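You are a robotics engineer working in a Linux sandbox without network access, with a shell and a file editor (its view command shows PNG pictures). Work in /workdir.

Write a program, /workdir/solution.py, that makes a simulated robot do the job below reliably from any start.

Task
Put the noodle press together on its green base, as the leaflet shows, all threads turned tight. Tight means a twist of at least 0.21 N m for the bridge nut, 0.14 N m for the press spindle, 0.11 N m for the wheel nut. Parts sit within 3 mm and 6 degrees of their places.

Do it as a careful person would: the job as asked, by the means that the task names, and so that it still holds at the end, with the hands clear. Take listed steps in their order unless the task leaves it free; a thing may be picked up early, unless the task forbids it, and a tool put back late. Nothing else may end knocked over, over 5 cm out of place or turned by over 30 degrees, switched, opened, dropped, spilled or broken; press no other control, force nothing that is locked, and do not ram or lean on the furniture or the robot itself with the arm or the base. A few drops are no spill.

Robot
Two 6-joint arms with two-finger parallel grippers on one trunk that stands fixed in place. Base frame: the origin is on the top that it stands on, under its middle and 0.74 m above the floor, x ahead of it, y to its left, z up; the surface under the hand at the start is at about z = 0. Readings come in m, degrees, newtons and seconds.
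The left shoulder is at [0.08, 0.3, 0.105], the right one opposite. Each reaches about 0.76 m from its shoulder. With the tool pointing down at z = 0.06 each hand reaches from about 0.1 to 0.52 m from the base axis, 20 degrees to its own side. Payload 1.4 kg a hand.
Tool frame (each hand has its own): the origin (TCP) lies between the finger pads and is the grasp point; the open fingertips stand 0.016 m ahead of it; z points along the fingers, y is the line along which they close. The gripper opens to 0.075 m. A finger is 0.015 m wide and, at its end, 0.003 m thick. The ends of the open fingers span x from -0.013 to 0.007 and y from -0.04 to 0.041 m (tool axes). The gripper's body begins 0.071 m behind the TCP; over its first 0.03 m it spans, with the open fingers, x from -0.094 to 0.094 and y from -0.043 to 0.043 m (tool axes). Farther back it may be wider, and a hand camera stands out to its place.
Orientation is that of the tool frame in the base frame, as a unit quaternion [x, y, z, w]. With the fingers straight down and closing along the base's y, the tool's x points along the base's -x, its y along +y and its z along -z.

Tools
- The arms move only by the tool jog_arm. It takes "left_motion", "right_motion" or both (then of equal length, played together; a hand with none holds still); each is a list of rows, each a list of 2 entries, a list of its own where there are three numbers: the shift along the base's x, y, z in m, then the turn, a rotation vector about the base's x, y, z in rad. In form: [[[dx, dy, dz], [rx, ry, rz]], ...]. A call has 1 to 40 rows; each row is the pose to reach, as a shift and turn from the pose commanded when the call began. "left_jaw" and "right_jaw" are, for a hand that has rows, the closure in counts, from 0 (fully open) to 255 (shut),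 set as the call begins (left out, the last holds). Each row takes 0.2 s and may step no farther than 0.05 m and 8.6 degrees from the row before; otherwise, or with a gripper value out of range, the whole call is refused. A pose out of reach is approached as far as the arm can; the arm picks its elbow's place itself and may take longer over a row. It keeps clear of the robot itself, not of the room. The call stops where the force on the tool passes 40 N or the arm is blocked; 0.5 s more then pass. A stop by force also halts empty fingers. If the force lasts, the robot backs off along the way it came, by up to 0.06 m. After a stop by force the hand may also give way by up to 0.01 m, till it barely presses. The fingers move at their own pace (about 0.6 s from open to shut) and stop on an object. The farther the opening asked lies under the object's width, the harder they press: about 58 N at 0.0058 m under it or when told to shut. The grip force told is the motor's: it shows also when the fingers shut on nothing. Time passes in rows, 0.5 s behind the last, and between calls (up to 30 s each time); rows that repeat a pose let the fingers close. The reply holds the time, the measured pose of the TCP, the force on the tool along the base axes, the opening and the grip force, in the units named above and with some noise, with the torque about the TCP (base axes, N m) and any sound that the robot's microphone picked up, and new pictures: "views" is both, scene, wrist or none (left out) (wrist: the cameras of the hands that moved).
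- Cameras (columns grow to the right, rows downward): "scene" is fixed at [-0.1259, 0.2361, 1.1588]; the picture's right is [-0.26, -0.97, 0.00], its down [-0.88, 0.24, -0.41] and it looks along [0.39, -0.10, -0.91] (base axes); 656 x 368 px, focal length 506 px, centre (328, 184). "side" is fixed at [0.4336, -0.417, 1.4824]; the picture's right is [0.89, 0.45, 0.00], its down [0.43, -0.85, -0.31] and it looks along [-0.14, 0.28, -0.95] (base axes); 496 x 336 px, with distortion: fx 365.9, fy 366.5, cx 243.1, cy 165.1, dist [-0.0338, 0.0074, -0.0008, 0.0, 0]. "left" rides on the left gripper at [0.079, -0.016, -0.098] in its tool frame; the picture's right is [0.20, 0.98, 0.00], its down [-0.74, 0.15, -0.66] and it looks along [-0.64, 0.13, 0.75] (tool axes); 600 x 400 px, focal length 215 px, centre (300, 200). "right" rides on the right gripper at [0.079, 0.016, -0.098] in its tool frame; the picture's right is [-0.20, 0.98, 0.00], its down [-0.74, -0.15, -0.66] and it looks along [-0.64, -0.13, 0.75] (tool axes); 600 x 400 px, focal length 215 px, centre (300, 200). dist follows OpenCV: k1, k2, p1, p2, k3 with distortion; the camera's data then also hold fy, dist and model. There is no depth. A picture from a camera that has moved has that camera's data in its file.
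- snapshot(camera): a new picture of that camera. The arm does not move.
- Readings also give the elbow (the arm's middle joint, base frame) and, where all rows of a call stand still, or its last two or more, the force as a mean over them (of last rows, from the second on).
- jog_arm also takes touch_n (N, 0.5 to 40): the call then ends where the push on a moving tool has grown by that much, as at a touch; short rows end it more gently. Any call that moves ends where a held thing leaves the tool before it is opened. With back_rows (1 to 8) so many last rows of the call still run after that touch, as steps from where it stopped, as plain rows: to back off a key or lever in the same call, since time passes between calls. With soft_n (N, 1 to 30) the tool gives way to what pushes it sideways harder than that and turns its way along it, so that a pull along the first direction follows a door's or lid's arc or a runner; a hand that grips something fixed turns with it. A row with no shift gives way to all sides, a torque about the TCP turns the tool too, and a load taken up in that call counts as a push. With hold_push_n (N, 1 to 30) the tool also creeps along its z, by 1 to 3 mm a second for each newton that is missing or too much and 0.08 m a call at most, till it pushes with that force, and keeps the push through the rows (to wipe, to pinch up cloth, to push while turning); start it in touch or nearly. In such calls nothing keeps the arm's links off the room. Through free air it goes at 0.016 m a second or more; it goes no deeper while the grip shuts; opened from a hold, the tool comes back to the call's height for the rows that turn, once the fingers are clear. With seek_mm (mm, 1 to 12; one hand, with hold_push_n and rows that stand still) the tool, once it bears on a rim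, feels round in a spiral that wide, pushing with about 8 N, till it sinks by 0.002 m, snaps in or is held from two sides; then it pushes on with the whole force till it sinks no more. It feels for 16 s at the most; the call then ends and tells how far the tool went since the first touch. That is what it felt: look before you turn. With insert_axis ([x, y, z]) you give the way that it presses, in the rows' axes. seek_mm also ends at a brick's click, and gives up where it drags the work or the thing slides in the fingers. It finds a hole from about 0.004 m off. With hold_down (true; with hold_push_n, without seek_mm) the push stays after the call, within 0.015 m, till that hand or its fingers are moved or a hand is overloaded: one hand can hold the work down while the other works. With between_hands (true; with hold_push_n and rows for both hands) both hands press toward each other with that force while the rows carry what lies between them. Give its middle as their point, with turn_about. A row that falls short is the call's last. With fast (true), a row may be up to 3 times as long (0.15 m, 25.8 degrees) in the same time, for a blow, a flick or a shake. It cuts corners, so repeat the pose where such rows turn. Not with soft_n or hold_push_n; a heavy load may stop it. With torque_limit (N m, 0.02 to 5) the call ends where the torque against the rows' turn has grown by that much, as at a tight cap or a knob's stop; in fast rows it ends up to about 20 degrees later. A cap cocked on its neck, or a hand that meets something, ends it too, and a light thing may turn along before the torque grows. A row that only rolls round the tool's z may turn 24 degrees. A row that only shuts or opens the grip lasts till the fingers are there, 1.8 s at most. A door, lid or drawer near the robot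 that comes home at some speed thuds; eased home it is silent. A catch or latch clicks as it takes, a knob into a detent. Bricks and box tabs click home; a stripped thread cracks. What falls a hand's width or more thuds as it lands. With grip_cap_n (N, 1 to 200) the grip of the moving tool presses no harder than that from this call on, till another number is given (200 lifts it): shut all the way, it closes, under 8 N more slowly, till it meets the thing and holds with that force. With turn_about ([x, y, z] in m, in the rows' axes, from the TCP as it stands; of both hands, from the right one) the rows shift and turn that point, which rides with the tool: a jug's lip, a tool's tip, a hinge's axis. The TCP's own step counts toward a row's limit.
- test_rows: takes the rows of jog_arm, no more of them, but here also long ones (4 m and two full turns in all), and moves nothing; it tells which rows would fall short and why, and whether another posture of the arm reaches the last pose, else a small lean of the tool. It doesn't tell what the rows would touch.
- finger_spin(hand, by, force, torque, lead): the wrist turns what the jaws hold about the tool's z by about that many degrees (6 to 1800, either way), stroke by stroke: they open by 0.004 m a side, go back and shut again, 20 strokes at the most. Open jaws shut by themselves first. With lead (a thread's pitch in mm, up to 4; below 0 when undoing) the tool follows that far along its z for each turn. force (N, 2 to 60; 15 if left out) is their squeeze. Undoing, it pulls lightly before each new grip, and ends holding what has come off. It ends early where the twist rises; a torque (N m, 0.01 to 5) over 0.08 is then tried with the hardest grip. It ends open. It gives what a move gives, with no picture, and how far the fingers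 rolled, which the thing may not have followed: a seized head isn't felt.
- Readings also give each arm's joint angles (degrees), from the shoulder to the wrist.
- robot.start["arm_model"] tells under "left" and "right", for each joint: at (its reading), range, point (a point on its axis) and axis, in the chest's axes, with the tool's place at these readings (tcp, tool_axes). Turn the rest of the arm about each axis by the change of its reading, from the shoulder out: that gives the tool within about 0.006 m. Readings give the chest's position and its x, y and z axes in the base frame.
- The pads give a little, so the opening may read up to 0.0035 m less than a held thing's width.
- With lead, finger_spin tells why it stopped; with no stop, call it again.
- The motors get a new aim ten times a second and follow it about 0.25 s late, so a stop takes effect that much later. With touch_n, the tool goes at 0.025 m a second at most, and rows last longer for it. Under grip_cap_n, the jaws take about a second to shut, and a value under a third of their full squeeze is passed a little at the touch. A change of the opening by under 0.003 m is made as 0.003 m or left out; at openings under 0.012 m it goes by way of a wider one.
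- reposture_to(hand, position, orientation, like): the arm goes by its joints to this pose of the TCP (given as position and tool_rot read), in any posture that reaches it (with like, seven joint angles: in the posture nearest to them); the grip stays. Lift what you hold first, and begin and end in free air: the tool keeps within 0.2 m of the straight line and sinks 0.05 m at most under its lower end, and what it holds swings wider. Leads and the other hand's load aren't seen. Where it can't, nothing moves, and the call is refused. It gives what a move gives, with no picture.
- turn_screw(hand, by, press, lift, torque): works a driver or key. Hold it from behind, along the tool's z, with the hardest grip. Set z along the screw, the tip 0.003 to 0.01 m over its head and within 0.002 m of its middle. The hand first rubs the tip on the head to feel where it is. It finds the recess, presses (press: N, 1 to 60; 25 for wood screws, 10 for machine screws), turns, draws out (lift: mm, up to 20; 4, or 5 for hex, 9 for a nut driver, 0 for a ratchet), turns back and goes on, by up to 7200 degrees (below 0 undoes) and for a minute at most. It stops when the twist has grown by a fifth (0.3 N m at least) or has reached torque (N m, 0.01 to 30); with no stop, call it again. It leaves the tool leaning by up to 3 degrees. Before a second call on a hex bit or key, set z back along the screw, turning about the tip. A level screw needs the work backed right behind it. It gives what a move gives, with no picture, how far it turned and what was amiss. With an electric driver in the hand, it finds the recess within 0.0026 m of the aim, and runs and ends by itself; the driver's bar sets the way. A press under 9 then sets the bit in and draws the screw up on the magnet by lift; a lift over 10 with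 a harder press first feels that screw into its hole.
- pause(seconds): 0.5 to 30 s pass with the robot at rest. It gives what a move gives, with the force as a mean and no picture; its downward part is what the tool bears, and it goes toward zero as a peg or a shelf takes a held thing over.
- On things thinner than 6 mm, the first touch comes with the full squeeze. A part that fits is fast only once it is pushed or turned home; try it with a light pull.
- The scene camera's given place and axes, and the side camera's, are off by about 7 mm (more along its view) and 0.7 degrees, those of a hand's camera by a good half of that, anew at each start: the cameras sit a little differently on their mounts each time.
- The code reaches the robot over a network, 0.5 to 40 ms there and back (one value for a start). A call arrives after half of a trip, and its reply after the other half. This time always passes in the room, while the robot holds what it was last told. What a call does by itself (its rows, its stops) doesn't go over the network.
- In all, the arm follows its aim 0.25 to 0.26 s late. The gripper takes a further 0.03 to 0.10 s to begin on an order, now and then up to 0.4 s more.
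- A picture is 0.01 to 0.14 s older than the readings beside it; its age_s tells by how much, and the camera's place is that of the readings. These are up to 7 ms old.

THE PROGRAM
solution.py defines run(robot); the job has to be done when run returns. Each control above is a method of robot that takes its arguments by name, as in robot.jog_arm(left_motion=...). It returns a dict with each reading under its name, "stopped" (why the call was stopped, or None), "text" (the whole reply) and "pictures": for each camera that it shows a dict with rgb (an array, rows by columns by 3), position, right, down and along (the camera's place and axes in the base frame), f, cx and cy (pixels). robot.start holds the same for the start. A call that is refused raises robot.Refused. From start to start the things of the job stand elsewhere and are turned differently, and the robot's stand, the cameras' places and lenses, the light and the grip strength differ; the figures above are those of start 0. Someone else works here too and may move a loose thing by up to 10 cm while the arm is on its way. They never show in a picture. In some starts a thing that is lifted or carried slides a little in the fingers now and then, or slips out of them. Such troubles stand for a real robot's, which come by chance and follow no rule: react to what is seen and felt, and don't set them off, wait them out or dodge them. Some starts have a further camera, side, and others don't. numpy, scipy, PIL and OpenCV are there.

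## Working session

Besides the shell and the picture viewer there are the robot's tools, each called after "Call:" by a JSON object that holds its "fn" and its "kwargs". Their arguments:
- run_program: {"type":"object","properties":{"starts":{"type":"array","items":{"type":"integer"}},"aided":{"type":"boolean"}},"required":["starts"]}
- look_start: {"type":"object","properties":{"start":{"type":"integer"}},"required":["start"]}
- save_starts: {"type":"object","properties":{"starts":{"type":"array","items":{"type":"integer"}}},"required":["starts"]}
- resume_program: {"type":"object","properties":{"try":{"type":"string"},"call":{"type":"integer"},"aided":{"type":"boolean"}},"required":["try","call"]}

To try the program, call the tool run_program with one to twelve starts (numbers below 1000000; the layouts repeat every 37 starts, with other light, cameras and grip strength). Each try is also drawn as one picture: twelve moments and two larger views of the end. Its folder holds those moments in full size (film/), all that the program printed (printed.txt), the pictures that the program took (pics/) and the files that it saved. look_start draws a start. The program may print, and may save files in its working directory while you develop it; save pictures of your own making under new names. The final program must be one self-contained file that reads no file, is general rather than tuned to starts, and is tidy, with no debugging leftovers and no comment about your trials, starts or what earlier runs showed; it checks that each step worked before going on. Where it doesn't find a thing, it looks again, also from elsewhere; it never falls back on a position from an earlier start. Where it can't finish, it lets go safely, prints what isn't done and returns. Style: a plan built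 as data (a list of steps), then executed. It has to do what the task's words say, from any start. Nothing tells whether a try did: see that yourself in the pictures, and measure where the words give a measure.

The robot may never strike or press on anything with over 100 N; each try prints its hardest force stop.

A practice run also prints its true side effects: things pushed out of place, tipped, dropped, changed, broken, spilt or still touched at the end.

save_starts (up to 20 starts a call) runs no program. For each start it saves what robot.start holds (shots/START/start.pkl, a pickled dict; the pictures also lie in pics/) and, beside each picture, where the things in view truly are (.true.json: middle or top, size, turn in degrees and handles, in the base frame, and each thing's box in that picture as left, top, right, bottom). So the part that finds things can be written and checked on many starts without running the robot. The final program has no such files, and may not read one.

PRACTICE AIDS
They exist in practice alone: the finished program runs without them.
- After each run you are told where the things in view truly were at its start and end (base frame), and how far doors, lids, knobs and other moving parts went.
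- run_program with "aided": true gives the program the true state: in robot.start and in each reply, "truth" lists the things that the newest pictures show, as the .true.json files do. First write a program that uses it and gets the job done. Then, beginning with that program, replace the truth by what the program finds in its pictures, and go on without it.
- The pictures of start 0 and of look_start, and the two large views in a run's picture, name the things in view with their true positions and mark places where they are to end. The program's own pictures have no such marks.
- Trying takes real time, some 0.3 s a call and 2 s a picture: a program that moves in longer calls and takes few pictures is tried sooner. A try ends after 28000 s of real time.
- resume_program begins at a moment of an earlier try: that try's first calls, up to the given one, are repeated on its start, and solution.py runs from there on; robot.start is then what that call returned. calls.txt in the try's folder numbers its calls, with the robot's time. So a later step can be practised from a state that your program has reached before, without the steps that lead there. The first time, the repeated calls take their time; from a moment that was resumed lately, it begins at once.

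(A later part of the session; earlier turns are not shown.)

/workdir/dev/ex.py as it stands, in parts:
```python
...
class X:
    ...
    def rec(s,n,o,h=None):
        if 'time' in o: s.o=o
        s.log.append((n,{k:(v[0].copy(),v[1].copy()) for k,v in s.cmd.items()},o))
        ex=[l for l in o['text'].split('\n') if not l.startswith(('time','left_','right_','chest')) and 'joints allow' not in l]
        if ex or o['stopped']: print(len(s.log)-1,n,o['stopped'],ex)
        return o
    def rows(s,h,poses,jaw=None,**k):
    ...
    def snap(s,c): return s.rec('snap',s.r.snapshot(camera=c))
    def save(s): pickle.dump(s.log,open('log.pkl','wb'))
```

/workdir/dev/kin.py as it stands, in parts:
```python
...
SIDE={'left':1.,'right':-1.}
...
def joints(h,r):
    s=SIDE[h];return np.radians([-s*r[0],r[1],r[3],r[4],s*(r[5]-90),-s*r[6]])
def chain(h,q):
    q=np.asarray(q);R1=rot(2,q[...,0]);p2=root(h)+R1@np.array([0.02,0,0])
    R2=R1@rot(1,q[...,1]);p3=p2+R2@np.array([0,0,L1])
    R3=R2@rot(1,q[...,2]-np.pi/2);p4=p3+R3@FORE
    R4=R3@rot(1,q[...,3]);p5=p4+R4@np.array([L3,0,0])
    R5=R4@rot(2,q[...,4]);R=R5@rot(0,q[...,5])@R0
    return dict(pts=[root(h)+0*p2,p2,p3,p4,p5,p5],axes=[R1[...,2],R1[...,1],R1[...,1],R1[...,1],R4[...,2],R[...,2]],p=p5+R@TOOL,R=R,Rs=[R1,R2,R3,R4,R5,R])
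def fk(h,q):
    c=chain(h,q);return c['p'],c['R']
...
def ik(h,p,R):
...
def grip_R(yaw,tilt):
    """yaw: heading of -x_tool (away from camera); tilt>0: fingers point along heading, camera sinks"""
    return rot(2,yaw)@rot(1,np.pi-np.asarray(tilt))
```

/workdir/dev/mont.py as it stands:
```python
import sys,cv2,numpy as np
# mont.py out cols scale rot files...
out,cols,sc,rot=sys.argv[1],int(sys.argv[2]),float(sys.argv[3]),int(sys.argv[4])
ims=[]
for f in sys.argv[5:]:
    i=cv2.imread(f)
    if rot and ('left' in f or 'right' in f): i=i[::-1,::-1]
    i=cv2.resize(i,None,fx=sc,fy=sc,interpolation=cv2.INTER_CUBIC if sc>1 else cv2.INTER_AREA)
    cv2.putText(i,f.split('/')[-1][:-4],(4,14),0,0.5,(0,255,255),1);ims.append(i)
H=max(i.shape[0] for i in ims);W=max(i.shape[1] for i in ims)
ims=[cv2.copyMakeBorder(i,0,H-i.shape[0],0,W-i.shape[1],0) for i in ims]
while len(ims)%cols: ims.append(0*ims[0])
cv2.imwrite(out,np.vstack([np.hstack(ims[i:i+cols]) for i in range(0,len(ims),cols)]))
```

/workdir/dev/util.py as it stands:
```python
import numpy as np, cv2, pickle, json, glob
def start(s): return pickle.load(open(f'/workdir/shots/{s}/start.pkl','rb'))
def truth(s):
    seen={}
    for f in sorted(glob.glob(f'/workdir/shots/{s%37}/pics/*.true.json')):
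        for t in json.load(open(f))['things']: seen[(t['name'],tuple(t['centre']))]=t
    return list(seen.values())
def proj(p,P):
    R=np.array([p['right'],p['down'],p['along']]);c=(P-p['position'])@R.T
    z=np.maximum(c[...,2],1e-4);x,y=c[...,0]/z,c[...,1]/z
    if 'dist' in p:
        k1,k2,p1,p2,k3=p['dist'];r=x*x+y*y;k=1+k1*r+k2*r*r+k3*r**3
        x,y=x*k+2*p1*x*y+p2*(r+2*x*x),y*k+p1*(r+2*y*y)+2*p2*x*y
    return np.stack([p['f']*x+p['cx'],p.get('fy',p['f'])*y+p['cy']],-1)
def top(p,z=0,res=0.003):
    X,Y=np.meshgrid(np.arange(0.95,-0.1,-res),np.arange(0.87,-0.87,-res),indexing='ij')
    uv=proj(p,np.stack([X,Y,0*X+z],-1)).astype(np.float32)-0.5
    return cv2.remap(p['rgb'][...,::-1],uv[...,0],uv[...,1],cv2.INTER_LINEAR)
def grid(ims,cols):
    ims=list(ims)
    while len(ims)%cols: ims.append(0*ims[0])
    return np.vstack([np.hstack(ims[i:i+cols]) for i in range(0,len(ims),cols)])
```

Call:
{"fn": "run_program", "kwargs": {"starts": [0], "aided": true}}

```text
start 0: the program ran to its end; ended at 205 s after 103 calls; force stops 0; side effects: none; picture: runs/005_start0/film.png
truly, at the start (base frame, m): drip pan middle [0.304, 0.275, 0.009], turned 25.0 degrees; noodle sieve middle [0.206, 0.447, 0.013], turned -155.0 degrees; barrel yoke middle [0.443, 0.292, 0.008], turned -87.0 degrees; noodle die middle [0.074, -0.165, 0.007], turned -35.0 degrees; dough barrel middle [0.33, -0.222, 0.03], turned 107.0 degrees; wooden plunger middle [0.403, -0.358, 0.04], turned -112.0 degrees; thrust pad middle [0.479, 0.019, 0.009], turned -75.0 degrees; press bridge middle [0.562, 0.441, 0.012], turned 86.0 degrees; short pillar middle [0.238, 0.049, 0.028], turned 26.0 degrees; tall pillar middle [0.404, -0.146, 0.05], turned -67.0 degrees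; short pillar middle [0.192, 0.15, 0.028], turned -34.0 degrees; tall pillar middle [0.488, -0.184, 0.05], turned -98.0 degrees; hand wheel middle [0.453, 0.463, 0.006], turned -85.0 degrees; bridge nut middle [0.562, -0.225, 0.01], turned 114.0 degrees; bridge nut middle [0.302, -0.34, 0.01], turned -99.0 degrees; press spindle middle [0.614, -0.33, 0.013], turned -3.0 degrees
truly, at the end (base frame, m): drip pan middle [0.304, 0.275, 0.009], turned 25.0 degrees; noodle sieve middle [0.206, 0.447, 0.013], turned -155.0 degrees; barrel yoke middle [0.443, 0.292, 0.008], turned -87.0 degrees; noodle die middle [0.074, -0.165, 0.007], turned -35.0 degrees; dough barrel middle [0.33, -0.222, 0.03], turned 107.0 degrees; wooden plunger middle [0.403, -0.358, 0.04], turned -112.0 degrees; thrust pad middle [0.479, 0.019, 0.009], turned -75.0 degrees; press bridge middle [0.562, 0.441, 0.012], turned 86.0 degrees; short pillar middle [0.238, 0.049, 0.028], turned 26.0 degrees; tall pillar middle [0.404, -0.146, 0.05], turned -67.0 degrees; short pillar middle [0.192, 0.15, 0.028], turned -34.0 degrees; tall pillar middle [0.488, -0.184, 0.05], turned -98.0 degrees; hand wheel middle [0.453, 0.463, 0.006], turned -85.0 degrees; bridge nut middle [0.562, -0.225, 0.01], turned 114.0 degrees; bridge nut middle [0.302, -0.34, 0.01], turned -99.0 degrees; press spindle middle [0.614, -0.33, 0.013], turned -3.0 degrees
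10 snap None ['taken']
13 snap None ['taken']
36 jog left None ["left hand out of reach, approached as far as the arm can: row 3 (row 3: the arm would meet the robot's body; short by 0.015 m and 0.0 degrees)"]
38 jog left None ['left hand out of reach, approached as far as the arm can: row 11 (row 11: joint 4 at its end (1 is at the shoulder); short by 0.023 m and 6.0 degrees)']
41 jog left None ['left hand out of reach, approached as far as the arm can: row 6 (row 6: joint 4 at its end (1 is at the shoulder); short by 0.003 m and 7.0 degrees)']
47 jog left None ['left hand out of reach, approached as far as the arm can: row 6 (row 6: joint 4 at its end (1 is at the shoulder); short by 0.016 m and 7.0 degrees)']
56 jog left None ['left hand out of reach, approached as far as the arm can: row 6 (row 6: joint 4 at its end (1 is at the shoulder); short by 0.009 m and 2.0 degrees)']
60 jog left None ["left hand out of reach, approached as far as the arm can: row 1 (row 1: the arm can't take that pose from this posture; short by 0.012 m and 3.0 degrees)"]
```

```bash
cd /workdir; P=runs/005_start0/pics; ls $P/*.png | xargs -n1 basename | tr '\n' ' '; python3 dev/mont.py v/a.jpg 3 1 1 $(ls $P/*.png | grep -v 000_ | head -7)
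```

```text
000_left.png 000_right.png 000_scene.png 000_side.png 010_right.png 010_scene.png 011_left.png 012_right.png 016_right.png 020_right.png 020_scene.png 027_left.png 031_left.png 035_left.png 038_left.png 043_left.png 047_left.png 051_left.png 055_left.png 059_left.png 063_left.png 067_left.png 071_left.png 074_left.png 078_left.png 082_left.png 087_right.png 091_right.png 095_right.png 098_right.png 102_right.png 106_right.png 109_right.png 113_right.png 117_right.png 121_right.png 124_right.png 128_right.png 130_right.png 130_scene.png 
```

View /workdir/v/a.jpg

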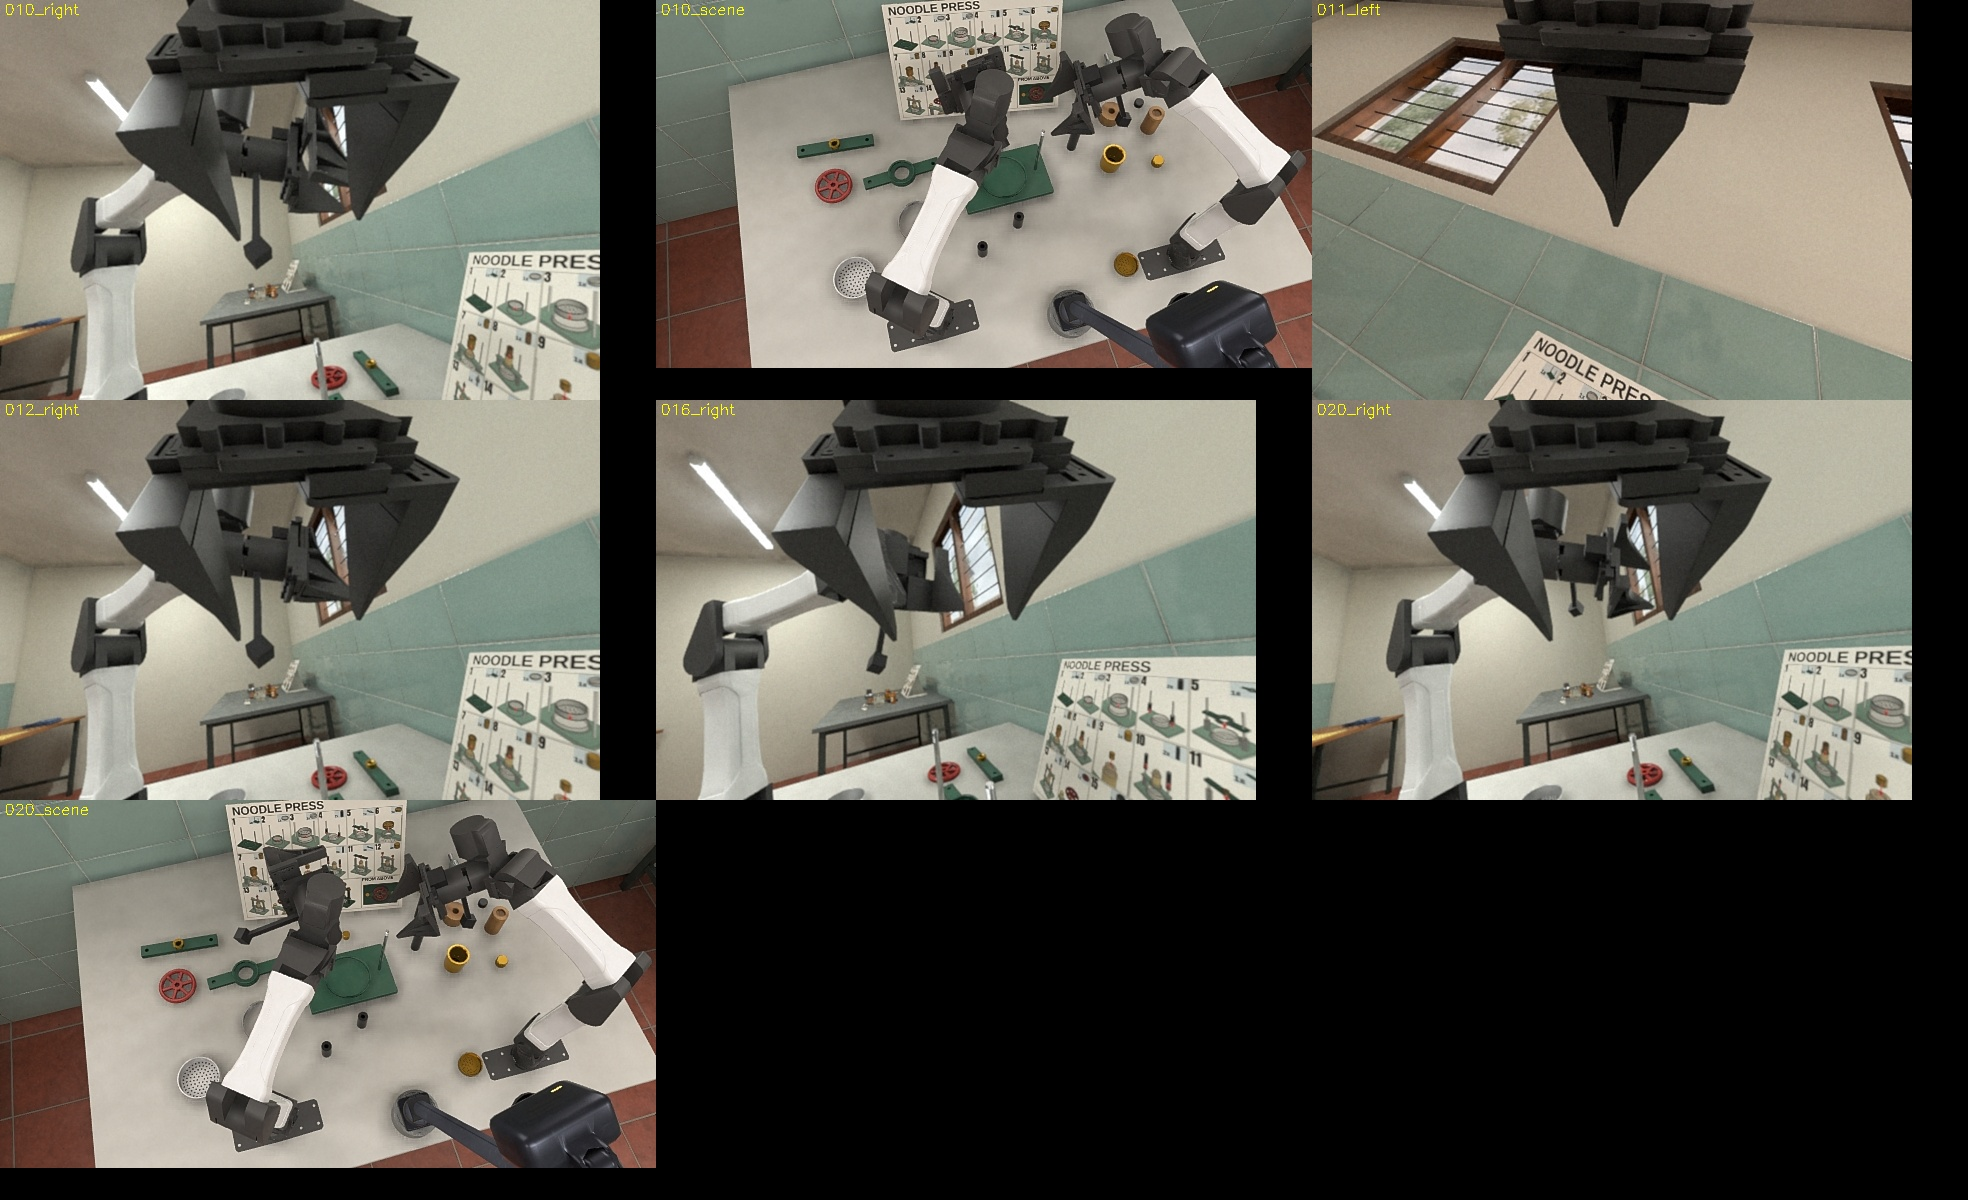

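```bash
cd /workdir; P=runs/005_start0/pics; python3 dev/mont.py v/a.jpg 3 1 1 $P/{027,035,043,047,051,063,071,078,082}_left.png; python3 dev/mont.py v/b.jpg 3 1 1 $P/{087,095,098,102,109,113,117,121,124}_right.png
```

```text
(no output)
```

View /workdir/v/a.jpg

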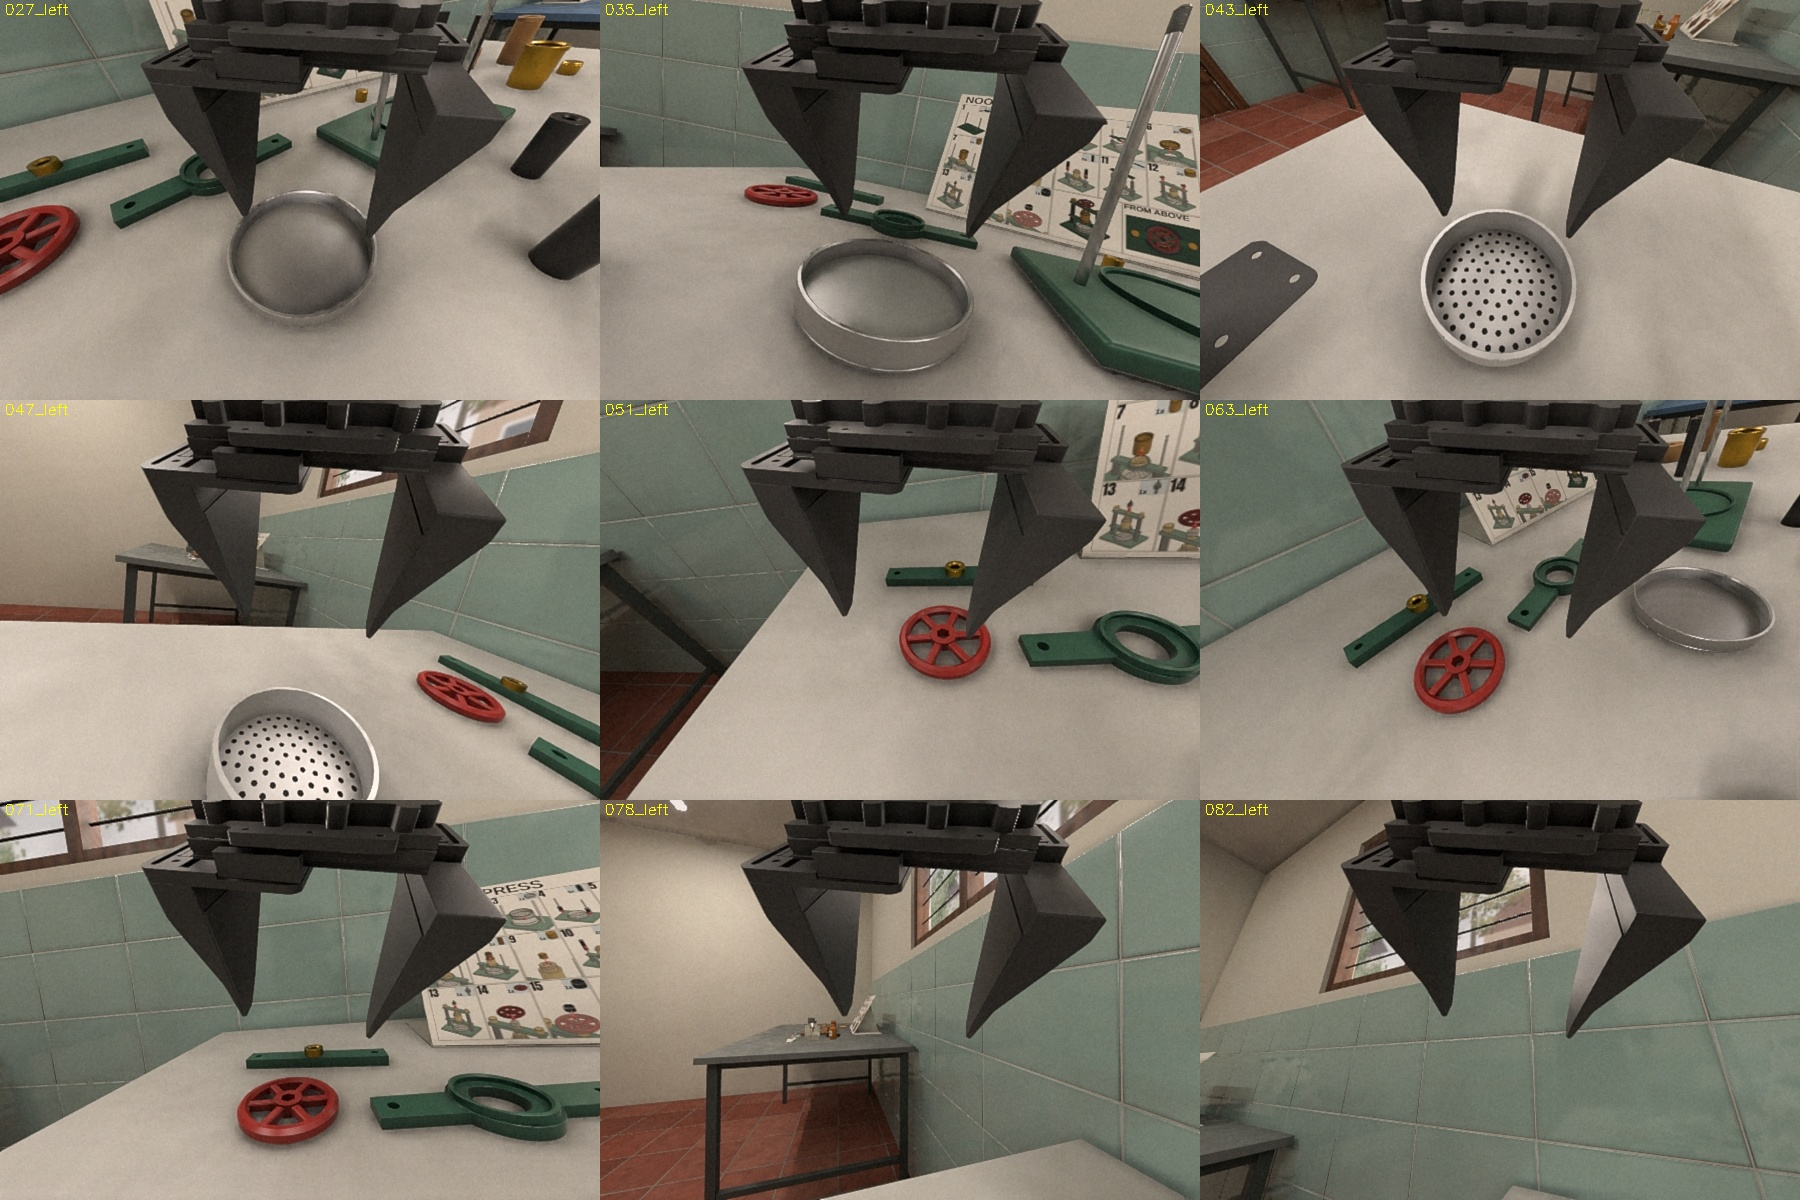

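View /workdir/v/b.jpg

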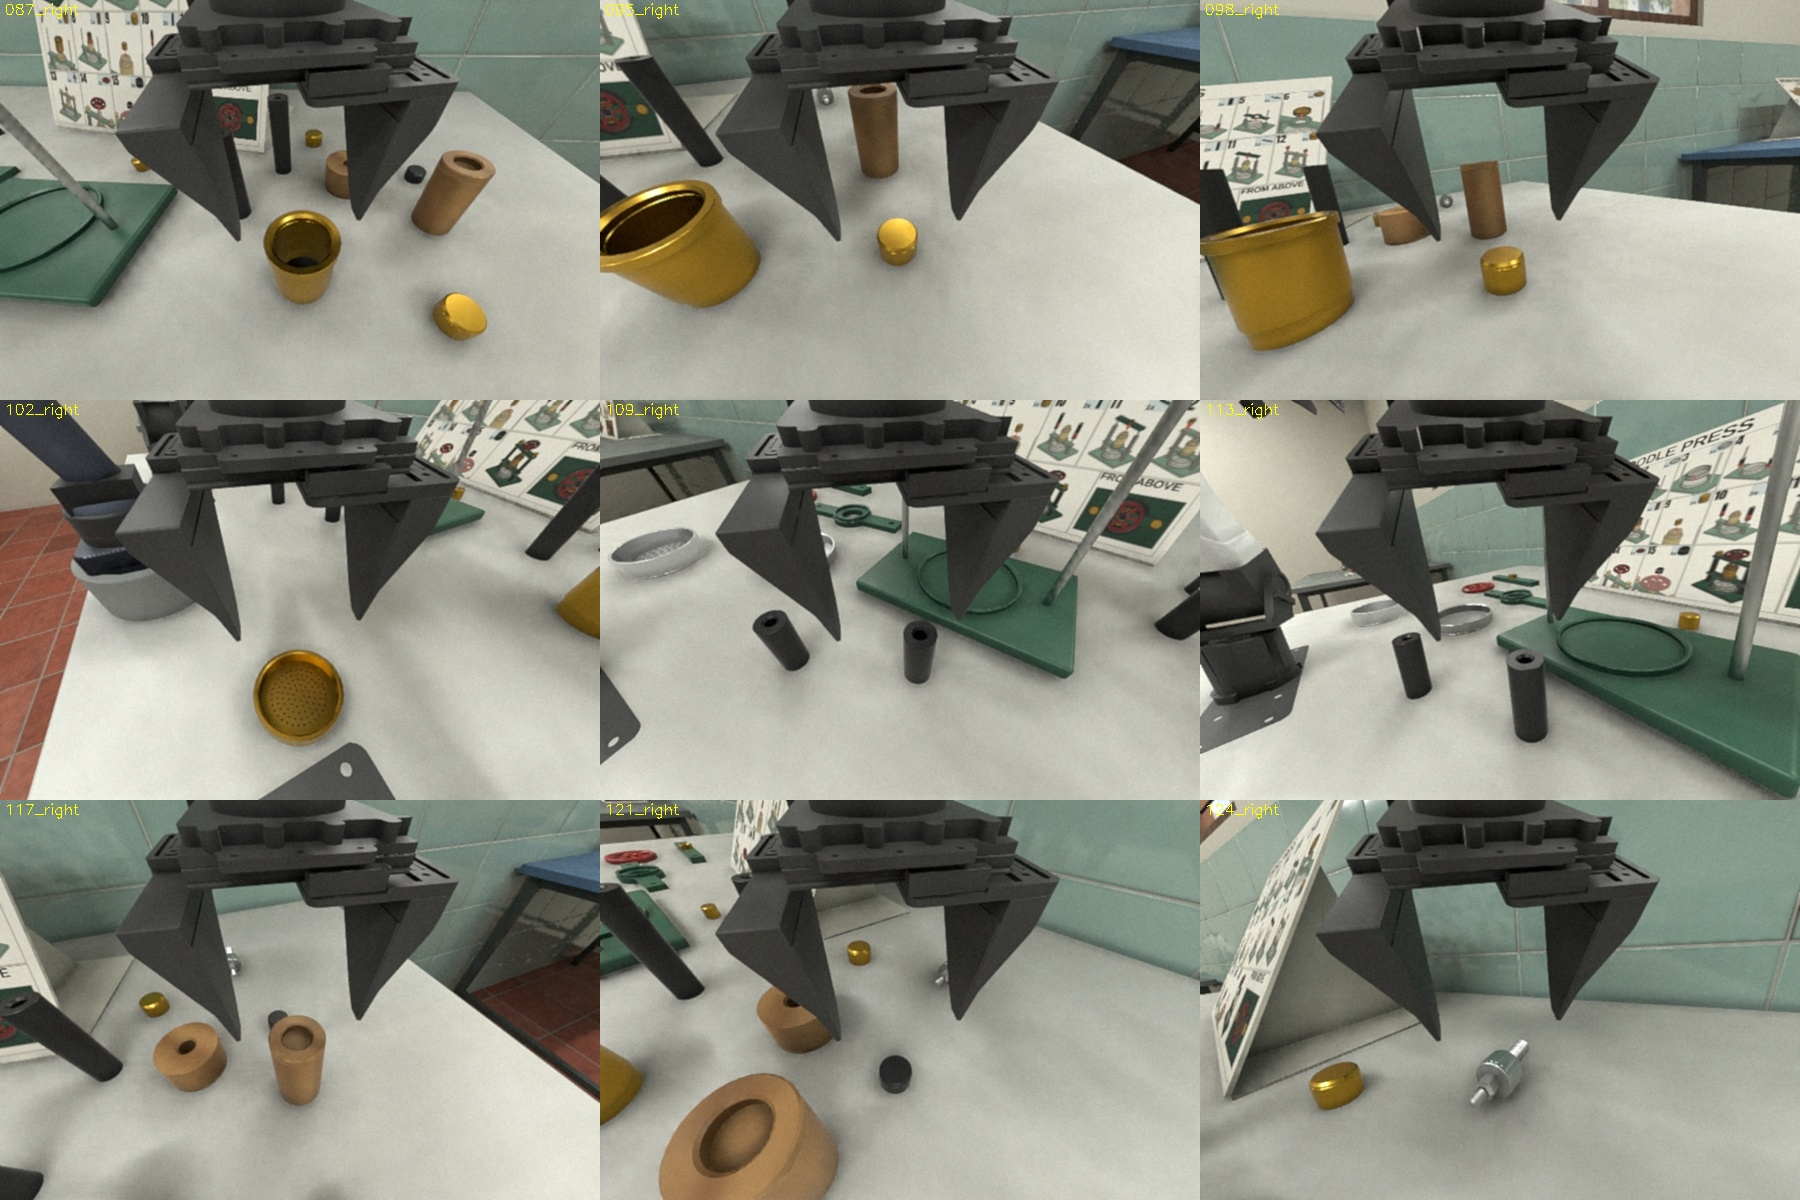

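```bash
cd /workdir/dev; cat > crop.py <<'E'
import cv2,numpy as np,sys
from util import grid
def crop(f,x,y,r=50,out=480):
    i=cv2.imread(f)[::-1,::-1];i=cv2.copyMakeBorder(i,r,r,r,r,0)
    return cv2.resize(i[y:y+2*r,x:x+2*r],(out,out),interpolation=cv2.INTER_CUBIC)
E
python3 -c "
from crop import *
P='../runs/005_start0/pics/'
cv2.imwrite('../v/a.jpg',grid([crop(P+'124_right.png',300,272),crop(P+'128_right.png',300,272),crop(P+'051_left.png',345,242),crop(P+'051_left.png',540,245,60),crop(P+'035_left.png',570,35,35),crop(P+'113_right.png',325,290),crop(P+'098_right.png',303,270,35),crop(P+'027_left.png',45,168,35)],4))
"
python3 -c "
import pickle
from kin import *
np.set_printoptions(precision=2,suppress=True,linewidth=200)
L=pickle.load(open('../runs/005_start0/log.pkl','rb'))
prev={}
for i,(n,c,o) in enumerate(L):
    if ' ' not in n: continue
    h=n.split()[1]
    q=ik(h,*c[h])[0];m=joints(h,o[h+'_joint angles'])
    if h=='right' or i<36: print(i,n,np.degrees(q-prev.get(h,q)).round(),np.degrees(m-q),(o[h+'_position']-c[h][0])*1000,o[h+'_force'])
    prev[h]=q
" | head -50
```

```text
1 jog left [0. 0. 0. 0. 0. 0.] [ 0.2   0.45 -0.21 -0.04 -0.2   0.2 ] [ 1.3  0.6 -1.2] [1.1, 0.4, 0.6]
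2 repost left [  0. -21.   4.  -8.   0.   0.] [ 0.1  -0.07 -0.12 -0.11  0.    0.  ] [0.6 0.5 1.8] [-0.6, -0.8, 0.5]
3 jog right [0. 0. 0. 0. 0. 0.] [ 0.1   0.25  0.19 -0.14  0.2   0.1 ] [ 0.6  1.5 -2.3] [0.8, 0.1, -0.2]
4 repost right [  0. -21.   4.  -8.   0.   0.] [ 0.   -0.27 -0.02 -0.11  0.2   0.  ] [-0.3  0.6  1.8] [1.2, 0.7, 1.8]
5 jog left [-13.  -3.   7. -28.  12.  -4.] [ 0.57  0.03 -0.14  0.34 -0.78  0.47] [-0.2  1.5 -0.8] [-0.1, 0.6, 0.5]
6 jog right [ 17.  -7.   7. -19.  40. -18.] [ 0.06 -0.33  0.52 -0.27 -0.61  0.52] [ 0.1 -0.8 -1.5] [-0.4, 0.7, 0.4]
7 jog left [-25.  12.  -5.  -8.  24.  -7.] [ 0.36  0.02 -0.37  0.97 -0.55  0.11] [-0.3  1.8 -0.7] [0.1, -0.3, -0.2]
8 jog right [ 12.  23. -20.  14.   7. -17.] [-0.12 -0.29  0.66 -0.54 -0.46  0.71] [ 0.9 -1.2 -1.2] [-0.4, -1.1, -1.3]
9 jog left [ 0. -0.  0. -0. -0.  0.] [ 0.2   0.16 -0.3  -0.09 -0.3   0.15] [ 1.2 -0.1  1.2] [-0.3, 0.0, -0.6]
11 jog right [-11. -10.   9.   2.   1.  -1.] [ 0.28  0.39 -0.13 -0.5  -0.42  0.14] [ 2.5  1.7 -1.1] [0.9, 0.7, 0.0]
12 jog left [ 12.   0.  -1.   5. -83.  28.] [-0.19  0.02  0.19 -0.34  0.37 -0.24] [ 0.5 -0.9 -0.4] [-0.2, 0.2, -0.6]
14 jog left [ -9.  -3.   4.  -5.  80. -27.] [-0.06  0.12 -0.19  0.22 -0.19 -0.03] [ 0.1 -0.8 -0.5] [0.2, 0.1, 0.4]
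15 jog left [ 0.  0.  0.  0.  0. 90.] [-0.06  0.02  0.21 -0.08 -0.09 -0.23] [ 0.01 -0.6  -1.3 ] [-0.7, 0.5, -1.2]
16 jog right [11. 10. -9. -2. -1.  1.] [-0.32 -1.09  2.36 -0.84  0.34  0.01] [-2.4 -3.  -4.9] [-0.2, -0.6, -1.4]
17 jog right [-29. -16.  13.   5. -47.  35.] [ 0.4   0.13 -0.12 -0.11  0.1  -0.3 ] [0.6 2.1 0.2] [0.7, 0.1, -0.8]
18 jog left [ 22.  -9.   3.   9. -21. -84.] [-0.33 -0.17  0.46 -0.66  0.42  0.37] [ 0.5 -0.9 -0.2] [0.7, -1.4, 1.1]
19 jog left [ 26.   5.  -8.  28. -21.  14.] [ 0.12 -0.4   0.49 -0.45  0.08 -0.1 ] [-0.1  0.5  0.1] [0.5, -0.5, -1.0]
20 jog left [-26.  15.   9.  20.   9.  34.] [ 0.37 -0.08 -0.24 -0.18 -0.1  -0.18] [1.4 0.8 1.1] [1.8, -0.7, 0.5]
21 jog left [  0.   2.  26. -28.  -0.   0.] [ 0.07 -0.44 -0.19  0.23 -0.1   0.02] [ 0.3 -0.1  2.4] [-0.6, 0.9, -0.2]
22 jog left [ -0.  -2. -26.  28.   0.   0.] [ 0.27  0.22  0.46 -0.28 -0.1   0.22] [ 0.2  1.1 -2.9] [-0.2, -0.1, -1.2]
23 jog left [ 14.   0.   0.   0.   0. -86.] [-0.27  0.12 -0.04  0.02  0.2   0.38] [ 0.1 -0.3 -0.5] [-0.2, 0.2, 0.4]
24 jog left [ -0.   2.  26. -28.  -0.  -0.] [-0.17 -0.34 -0.29  0.23  0.2   0.08] [ 0.6 -0.4  2.5] [0.8, -0.2, 0.3]
25 jog left [  0.  -2. -26.  28.   0.   0.] [ 0.13  0.62 -0.24 -0.08  0.2   0.28] [ 1.5  1.3 -1.8] [-0.3, 0.1, -2.7]
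26 jog left [ -7. -29.  26. -32.  -0.  43.] [ 0.25  0.47 -0.49  0.42 -0.1  -0.1 ] [0.6 0.8 0.5] [0.3, -0.2, 0.0]
27 jog left [  0.   1.  27. -28.  -0.  -0.] [ 0.05  0.96 -0.77  0.3   0.    0.1 ] [2.1 0.2 0.5] [1.1, 0.6, 0.1]
28 jog left [  0.  -1. -27.  28.   0.  -0.] [ 0.15  0.27  0.51 -0.68  0.    0.2 ] [ 1.5  0.5 -3.5] [-1.2, -0.7, -3.3]
29 jog left [ 43.  21. -19.  33.   0.  42.] [-0.35 -0.33  0.1  -0.07  0.   -0.35] [ 0.6 -1.6  0.7] [-0.9, -0.6, -0.8]
30 jog left [ -0.   1.  24. -25.   0.  -0.] [ 0.05 -0.33  0.05 -0.12  0.    0.15] [0.2 0.5 0.8] [0.2, 0.7, 0.1]
31 jog left [  0.  -1. -24.  25.  -0.   0.] [-0.35  0.27  0.   -0.27  0.   -0.35] [ 1.8 -0.3 -1.2] [-0.7, -1.5, -1.3]
32 jog left [ 16.   0.   0.  -0.   0. -84.] [-0.04 -0.03  0.1   0.03 -0.1   0.45] [-0.4 -0.7 -0.3] [0.4, -1.6, -0.8]
33 jog left [ -0.   1.  24. -25.   0.  -0.] [ 0.36 -0.23 -0.45  0.48 -0.1   0.65] [-1.   1.2  2.6] [0.6, 0.1, 1.5]
34 jog left [  0.  -1. -24.  25.  -0.   0.] [-0.04  0.07  0.5  -0.07 -0.1  -0.05] [-0.5 -1.4 -2. ] [-1.1, -1.3, -1.6]
35 jog left [ -8. -29.  22. -28.  -0.  42.] [ 0.    0.06 -0.18  0.22  0.5  -0.5 ] [-0.7  0.2  0.5] [0.9, 0.6, 0.7]
66 jog right [16. 23.  1. 17.  0. -0.] [-0.21 -0.55 -0.04 -0.21  0.1  -0.3 ] [ 1.2 -1.   2.8] [-0.1, 0.0, -0.4]
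67 jog right [ -0.   4.  14. -13.   0.  -0.] [-0.11 -0.82  0.56 -0.34 -0.1  -0.2 ] [-0.4 -1.5  1.5] [0.3, -0.8, 1.6]
68 jog right [  0.  -4. -14.  13.  -0.   0.] [-0.11 -0.15  0.86 -0.51 -0.1  -0.2 ] [-0.6 -0.9 -2.8] [1.3, -0.8, -0.5]
69 jog right [  5.   3.  -2.   5.   0. -35.] [-0.25  0.04 -0.06 -0.08  0.1   0.37] [ 0.6 -0.3  0.1] [-0.7, 0.3, -1.1]
70 jog right [ -0.  -0.  19. -18.  -0.   0.] [-0.15  0.13 -0.18  0.45  0.1   0.37] [-0.8 -0.7  0.4] [0.7, 0.2, 0.4]
71 jog right [  0.   0. -19.  18.   0.  -0.] [-0.25 -0.06  0.44 -0.38  0.1   0.17] [ 0.1 -1.1 -1.8] [-2.4, -1.5, -1.2]
72 jog right [-31.  -6.   7.  -1.  -0.  35.] [ 0.29  0.03  0.22 -0.15 -0.1  -0.3 ] [ 0.   1.  -1.1] [0.1, 0.9, 0.1]
73 jog right [  0.   3.  27. -30.  -0.   0.] [ 0.19 -0.55 -0.31  0.47 -0.1  -0.  ] [0.4 0.3 3.3] [0.9, -0.1, 0.4]
74 jog right [ -0.  -3. -27.  30.   0.  -0.] [ 0.19  0.53  0.12 -0.25 -0.1   0.1 ] [ 1.3  0.3 -2.9] [-0.6, 0.2, -1.3]
75 jog right [  0. -32.  30. -32.  -0.   0.] [ 0.09 -0.03  0.01  0.02 -0.1  -0.  ] [-0.3 -0.1 -0.4] [-0.1, 0.5, 1.8]
76 jog right [  0.   2.  29. -31.   0.   0.] [-0.01 -0.52 -0.09  0.31  0.   -0.1 ] [0.  0.  2.3] [0.4, 0.1, 0.4]
77 jog right [ -0.  -2. -29.  31.  -0.  -0.] [ 0.09 -0.23  1.01 -0.78 -0.1  -0.  ] [-0.3  0.3 -3.7] [-0.8, 0.6, -1.8]
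78 jog right [ 84.   9. -10.  31.   0.  -0.] [-0.07 -0.33  0.4  -0.17 -0.1  -0.2 ] [ 0.5 -0.7 -0.7] [0.2, -1.0, -0.5]
79 jog right [  0.   6.  24. -25.  -0.   0.] [ 0.23 -0.25 -0.39  0.04 -0.2   0.1 ] [0.3 1.9 1.9] [0.0, -0.2, 1.2]
80 jog right [  0.  -6. -24.  25.   0.  -0.] [ 0.03  0.27  0.8  -0.77  0.2  -0.3 ] [-0.1  1.2 -4.1] [0.7, -1.4, -0.4]
81 jog right [  6.  -1.   1.   1.   3. -34.] [-0.23  0.07  0.08 -0.1  -0.19  0.24] [ 1.1 -0.  -0.4] [-0.2, -0.8, 0.0]
82 jog right [  2.   5.  25. -26.  -3.   2.] [ 0.02 -0.16 -0.43  0.39 -0.    0.09] [0.1 1.  2.3] [0.9, -0.1, 0.2]
```

View /workdir/v/a.jpg

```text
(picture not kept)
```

```bash
cd /workdir/dev; cat >> kin.py <<'E'
def cam_mount(h):
    s=SIDE[h];R=np.array([[0.203*s,0.9792,0.0005],[-0.738,0.153*s,-0.657],[-0.6434,0.133*s,0.754]]).T
    return np.array([0.0787,-0.0162*s,-0.0977]),Rot.from_matrix(R).as_matrix()
E
cat > survey_opt.py <<'E'
from kin import *
import cv2
rng=np.random.default_rng(0)
im=cv2.imread('../runs/005_start0/pics/043_left.png')
mask=np.zeros((400,600),np.uint8)
for poly in ([(185,0),(440,0),(470,45),(508,120),(372,240),(365,235),(398,72),(310,95),(260,95),(252,215),(243,218),(168,120),(140,67)],):
    cv2.fillPoly(mask,[np.array(poly)],1)
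mask=cv2.dilate(mask,np.ones((25,25)))[::-1,::-1]
h='left';N=400000
q=rng.uniform(np.radians([-75,-30,40,40,-80,-110]),np.radians([100,45,130,84,80,110]),(N,6))
c=chain(h,q);p,R=c['p'],c['R'];cp,cR=cam_mount(h)
pts=np.array([[0,.04,.016],[0,-.04,.016],[.1,0,-.1],[-.1,.06,-.07],[-.1,-.06,-.07],[0.01,.065,-.05],[0.01,-.065,-.05]])
W=p[:,None]+np.einsum('nij,kj->nki',R,pts)
rad=np.hypot(W[...,0]-.06,W[...,1]-.3)
ok=(W[...,2].min(1)>0.235)&(W[...,0].max(1)<0.5)&(W[...,1].min(1)>0.05)&(rad.min(1)>0.13)&(c['pts'][4][:,0]<0.47)&(c['pts'][4][:,1]>0.07)&(np.hypot(W[...,0],W[...,1]).min(1)>0.2)&(W[...,0].min(1)>0)
C=p+R@cp;CR=R@cR;ok&=CR[:,2,2]<-0.5
q,C,CR=q[ok][:6000],C[ok][:6000],CR[ok][:6000];print(len(q))
X,Y=np.meshgrid(np.arange(0.02,0.84,.03),np.arange(-0.1,0.8,.03));G=np.c_[X.ravel(),Y.ravel(),0*X.ravel()+0.02]
G=G[(np.hypot(G[:,0]-.06,G[:,1]-.3)>0.1)]
wt=np.where(G[:,0]>0.66,0.3,1)*np.where(G[:,1]<0,0.5,1)
S=[]
for i in range(len(q)):
    d=G-C[i];v=d@CR[i];u=215*v[:,:2]/np.maximum(v[:,2:],1e-3)+[300,200]
    vis=(u[:,0]>25)&(u[:,0]<575)&(u[:,1]>25)&(u[:,1]<375);ui=np.clip(u,0,[599,399]).astype(int)
    vis&=mask[ui[:,1],ui[:,0]]==0
    ch=chain(h,q[i]);dn=d/np.linalg.norm(d,axis=1)[:,None]
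    for s in [np.array([.06,.3,.04])]+[ch['pts'][1]*(1-t)+t*ch['pts'][2] for t in np.linspace(0,1,6)]:
        e=s-C[i];t=dn@e;vis&=~((t>0)&(t<np.linalg.norm(d,axis=1))&(e@e-t*t<0.06**2))
    r=np.linalg.norm(d,axis=1);S.append(vis*np.minimum(1,(0.42/r)**2))
S=np.array(S)
f=lambda t:((1-np.exp(-1.3*t))*wt).sum(-1)/wt.sum()
for K in (6,):
    sel=list(rng.integers(len(q),size=K))
    for it in range(8):
        for k in range(K):
            rest=S[sel].sum(0)-S[sel[k]];sel[k]=np.argmax(f(rest+S))
    sel.sort(key=lambda i:q[i,0])
    print(K,f(S[sel].sum(0)),np.bincount((S[sel]>0).sum(0)))
    for i in sel: print(np.degrees(q[i]).round().astype(int).tolist(),C[i].round(2),CR[i][:,2].round(2))
    print(G[(S[sel]>0).sum(0)==0].round(2)[:,:2].tolist())
E
python3 survey_opt.py
```

```text
6000
6 0.8995629269290965 [  0  42 176 307 273  42]
[-12, -15, 87, 80, -8, -72] [0.23 0.13 0.37] [ 0.56  0.43 -0.71]
[-2, -22, 99, 78, -33, -99] [0.26 0.15 0.42] [ 0.2   0.1  -0.97]
[1, -24, 104, 82, 42, 104] [0.23 0.44 0.41] [ 0.27  0.02 -0.96]
[54, 6, 84, 73, -53, -106] [0.36 0.51 0.41] [ 0.18 -0.17 -0.97]
[58, -18, 94, 83, 21, 72] [0.03 0.49 0.36] [ 0.55  0.39 -0.73]
[89, -20, 108, 83, -64, -104] [0.18 0.52 0.42] [ 0.41 -0.16 -0.9 ]
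[]
```

```bash
cd /workdir/dev; cat >> ex.py <<'E'
    def both(s,qs,hold=3,**k):
        n=2
        q0={h:ik(h,*s.cmd[h])[0] for h in qs}
        while True:
            t=np.linspace(0,1,n+1);t=0.5*t+0.5*t*t*(3-2*t);T={h:fk(h,q0[h]+(qs[h]-q0[h])*t[:,None]) for h in qs}
            if all(np.linalg.norm(np.diff(P,axis=0),axis=1).max()<0.045 and Rot.from_matrix(R[1:]@R[:-1].transpose(0,2,1)).magnitude().max()<0.14 for P,R in T.values()):break
            n+=1
        T={h:list(zip(P[1:],R[1:]))+[(P[-1],R[-1])]*hold for h,(P,R) in T.items()};n+=hold
        for i in range(0,n,40):
            kk=dict(k) if i+40>=n else {}
            for h in T:
                p0,R0_=s.cmd[h];ch=T[h][i:i+40]
                kk[h+'_motion']=[[(p-p0).tolist(),Rot.from_matrix(R@R0_.T).as_rotvec().tolist()] for p,R in ch];s.cmd[h]=ch[-1]
            s.rec('both',s.r.jog_arm(**kk))
    def rise(s):
        for h in SIDE:
            p,R=s.cmd[h];yaw=np.arctan2(-R[1,0],-R[0,0]);ps=[]
            for z in np.arange(p[2]+0.01,0.27,0.015):
                for t in np.radians(np.arange(0,60,1.)):
                    if ik(h,np.r_[p[:2],z],grip_R(yaw,t))[1]>0.03:break
                ps.append((np.r_[p[:2],z],grip_R(yaw,t)))
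            s.rows(h,ps)
SURVEY=np.radians([[-12,-15,87,80,-8,-72],[-2,-22,99,78,-33,-99],[54,6,84,73,-53,-106],[89,-20,108,83,-64,-104],[58,-18,94,83,21,72],[1,-24,104,82,42,104]])
MIR={'left':np.ones(6),'right':np.array([-1,1,1,1,-1,-1.])}
E
python3 -c "
from ex import *
from util import *
for s in [1,25,30,32]:
    d=start(s);print(d['right_joint angles'],d['right_tool_rot'])
for a,b in zip(SURVEY,SURVEY[1:]):
    P,R=fk('left',a+(b-a)*np.linspace(0,1,30)[:,None]);print(P[:,2].min())
"
cat > ../solution.py <<'E'
import sys; sys.path.insert(0,'/workdir/dev')
from ex import *
def run(robot):
    t=time.time()
    x=X(robot);x.rise()
    for i,q in enumerate(SURVEY):
        if i==4: x.both({h:np.radians([75,-20,92,70,-20,-15])*MIR[h] for h in SIDE},hold=0)
        x.both({h:q*MIR[h] for h in SIDE},views='both' if i==3 else 'wrist')
        if i==3 and 'side' in robot.start['pictures']: x.snap('side')
    x.save();print(round(t)%10000,round(time.time()-t))
E
```

```text
[-58.5, 1.6, 0.0, 102.0, 75.9, 90.7, -58.1] [0.003, 1.0, -0.007, -0.004]
[-52.0, 3.1, 0.0, 102.2, 74.3, 90.6, -52.0] [0.0, 1.0, -0.006, -0.002]
[-58.8, 1.5, 0.0, 103.2, 75.0, 90.5, -58.7] [0.0, 1.0, -0.005, -0.003]
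[-62.0, 21.2, 0.0, 80.5, 77.6, 90.5, -61.9] [0.001, 1.0, -0.008, 0.0]
0.28079256313546813
0.29424179859542765
0.29692711859203336
0.21381740536119723
0.268667828404076
```

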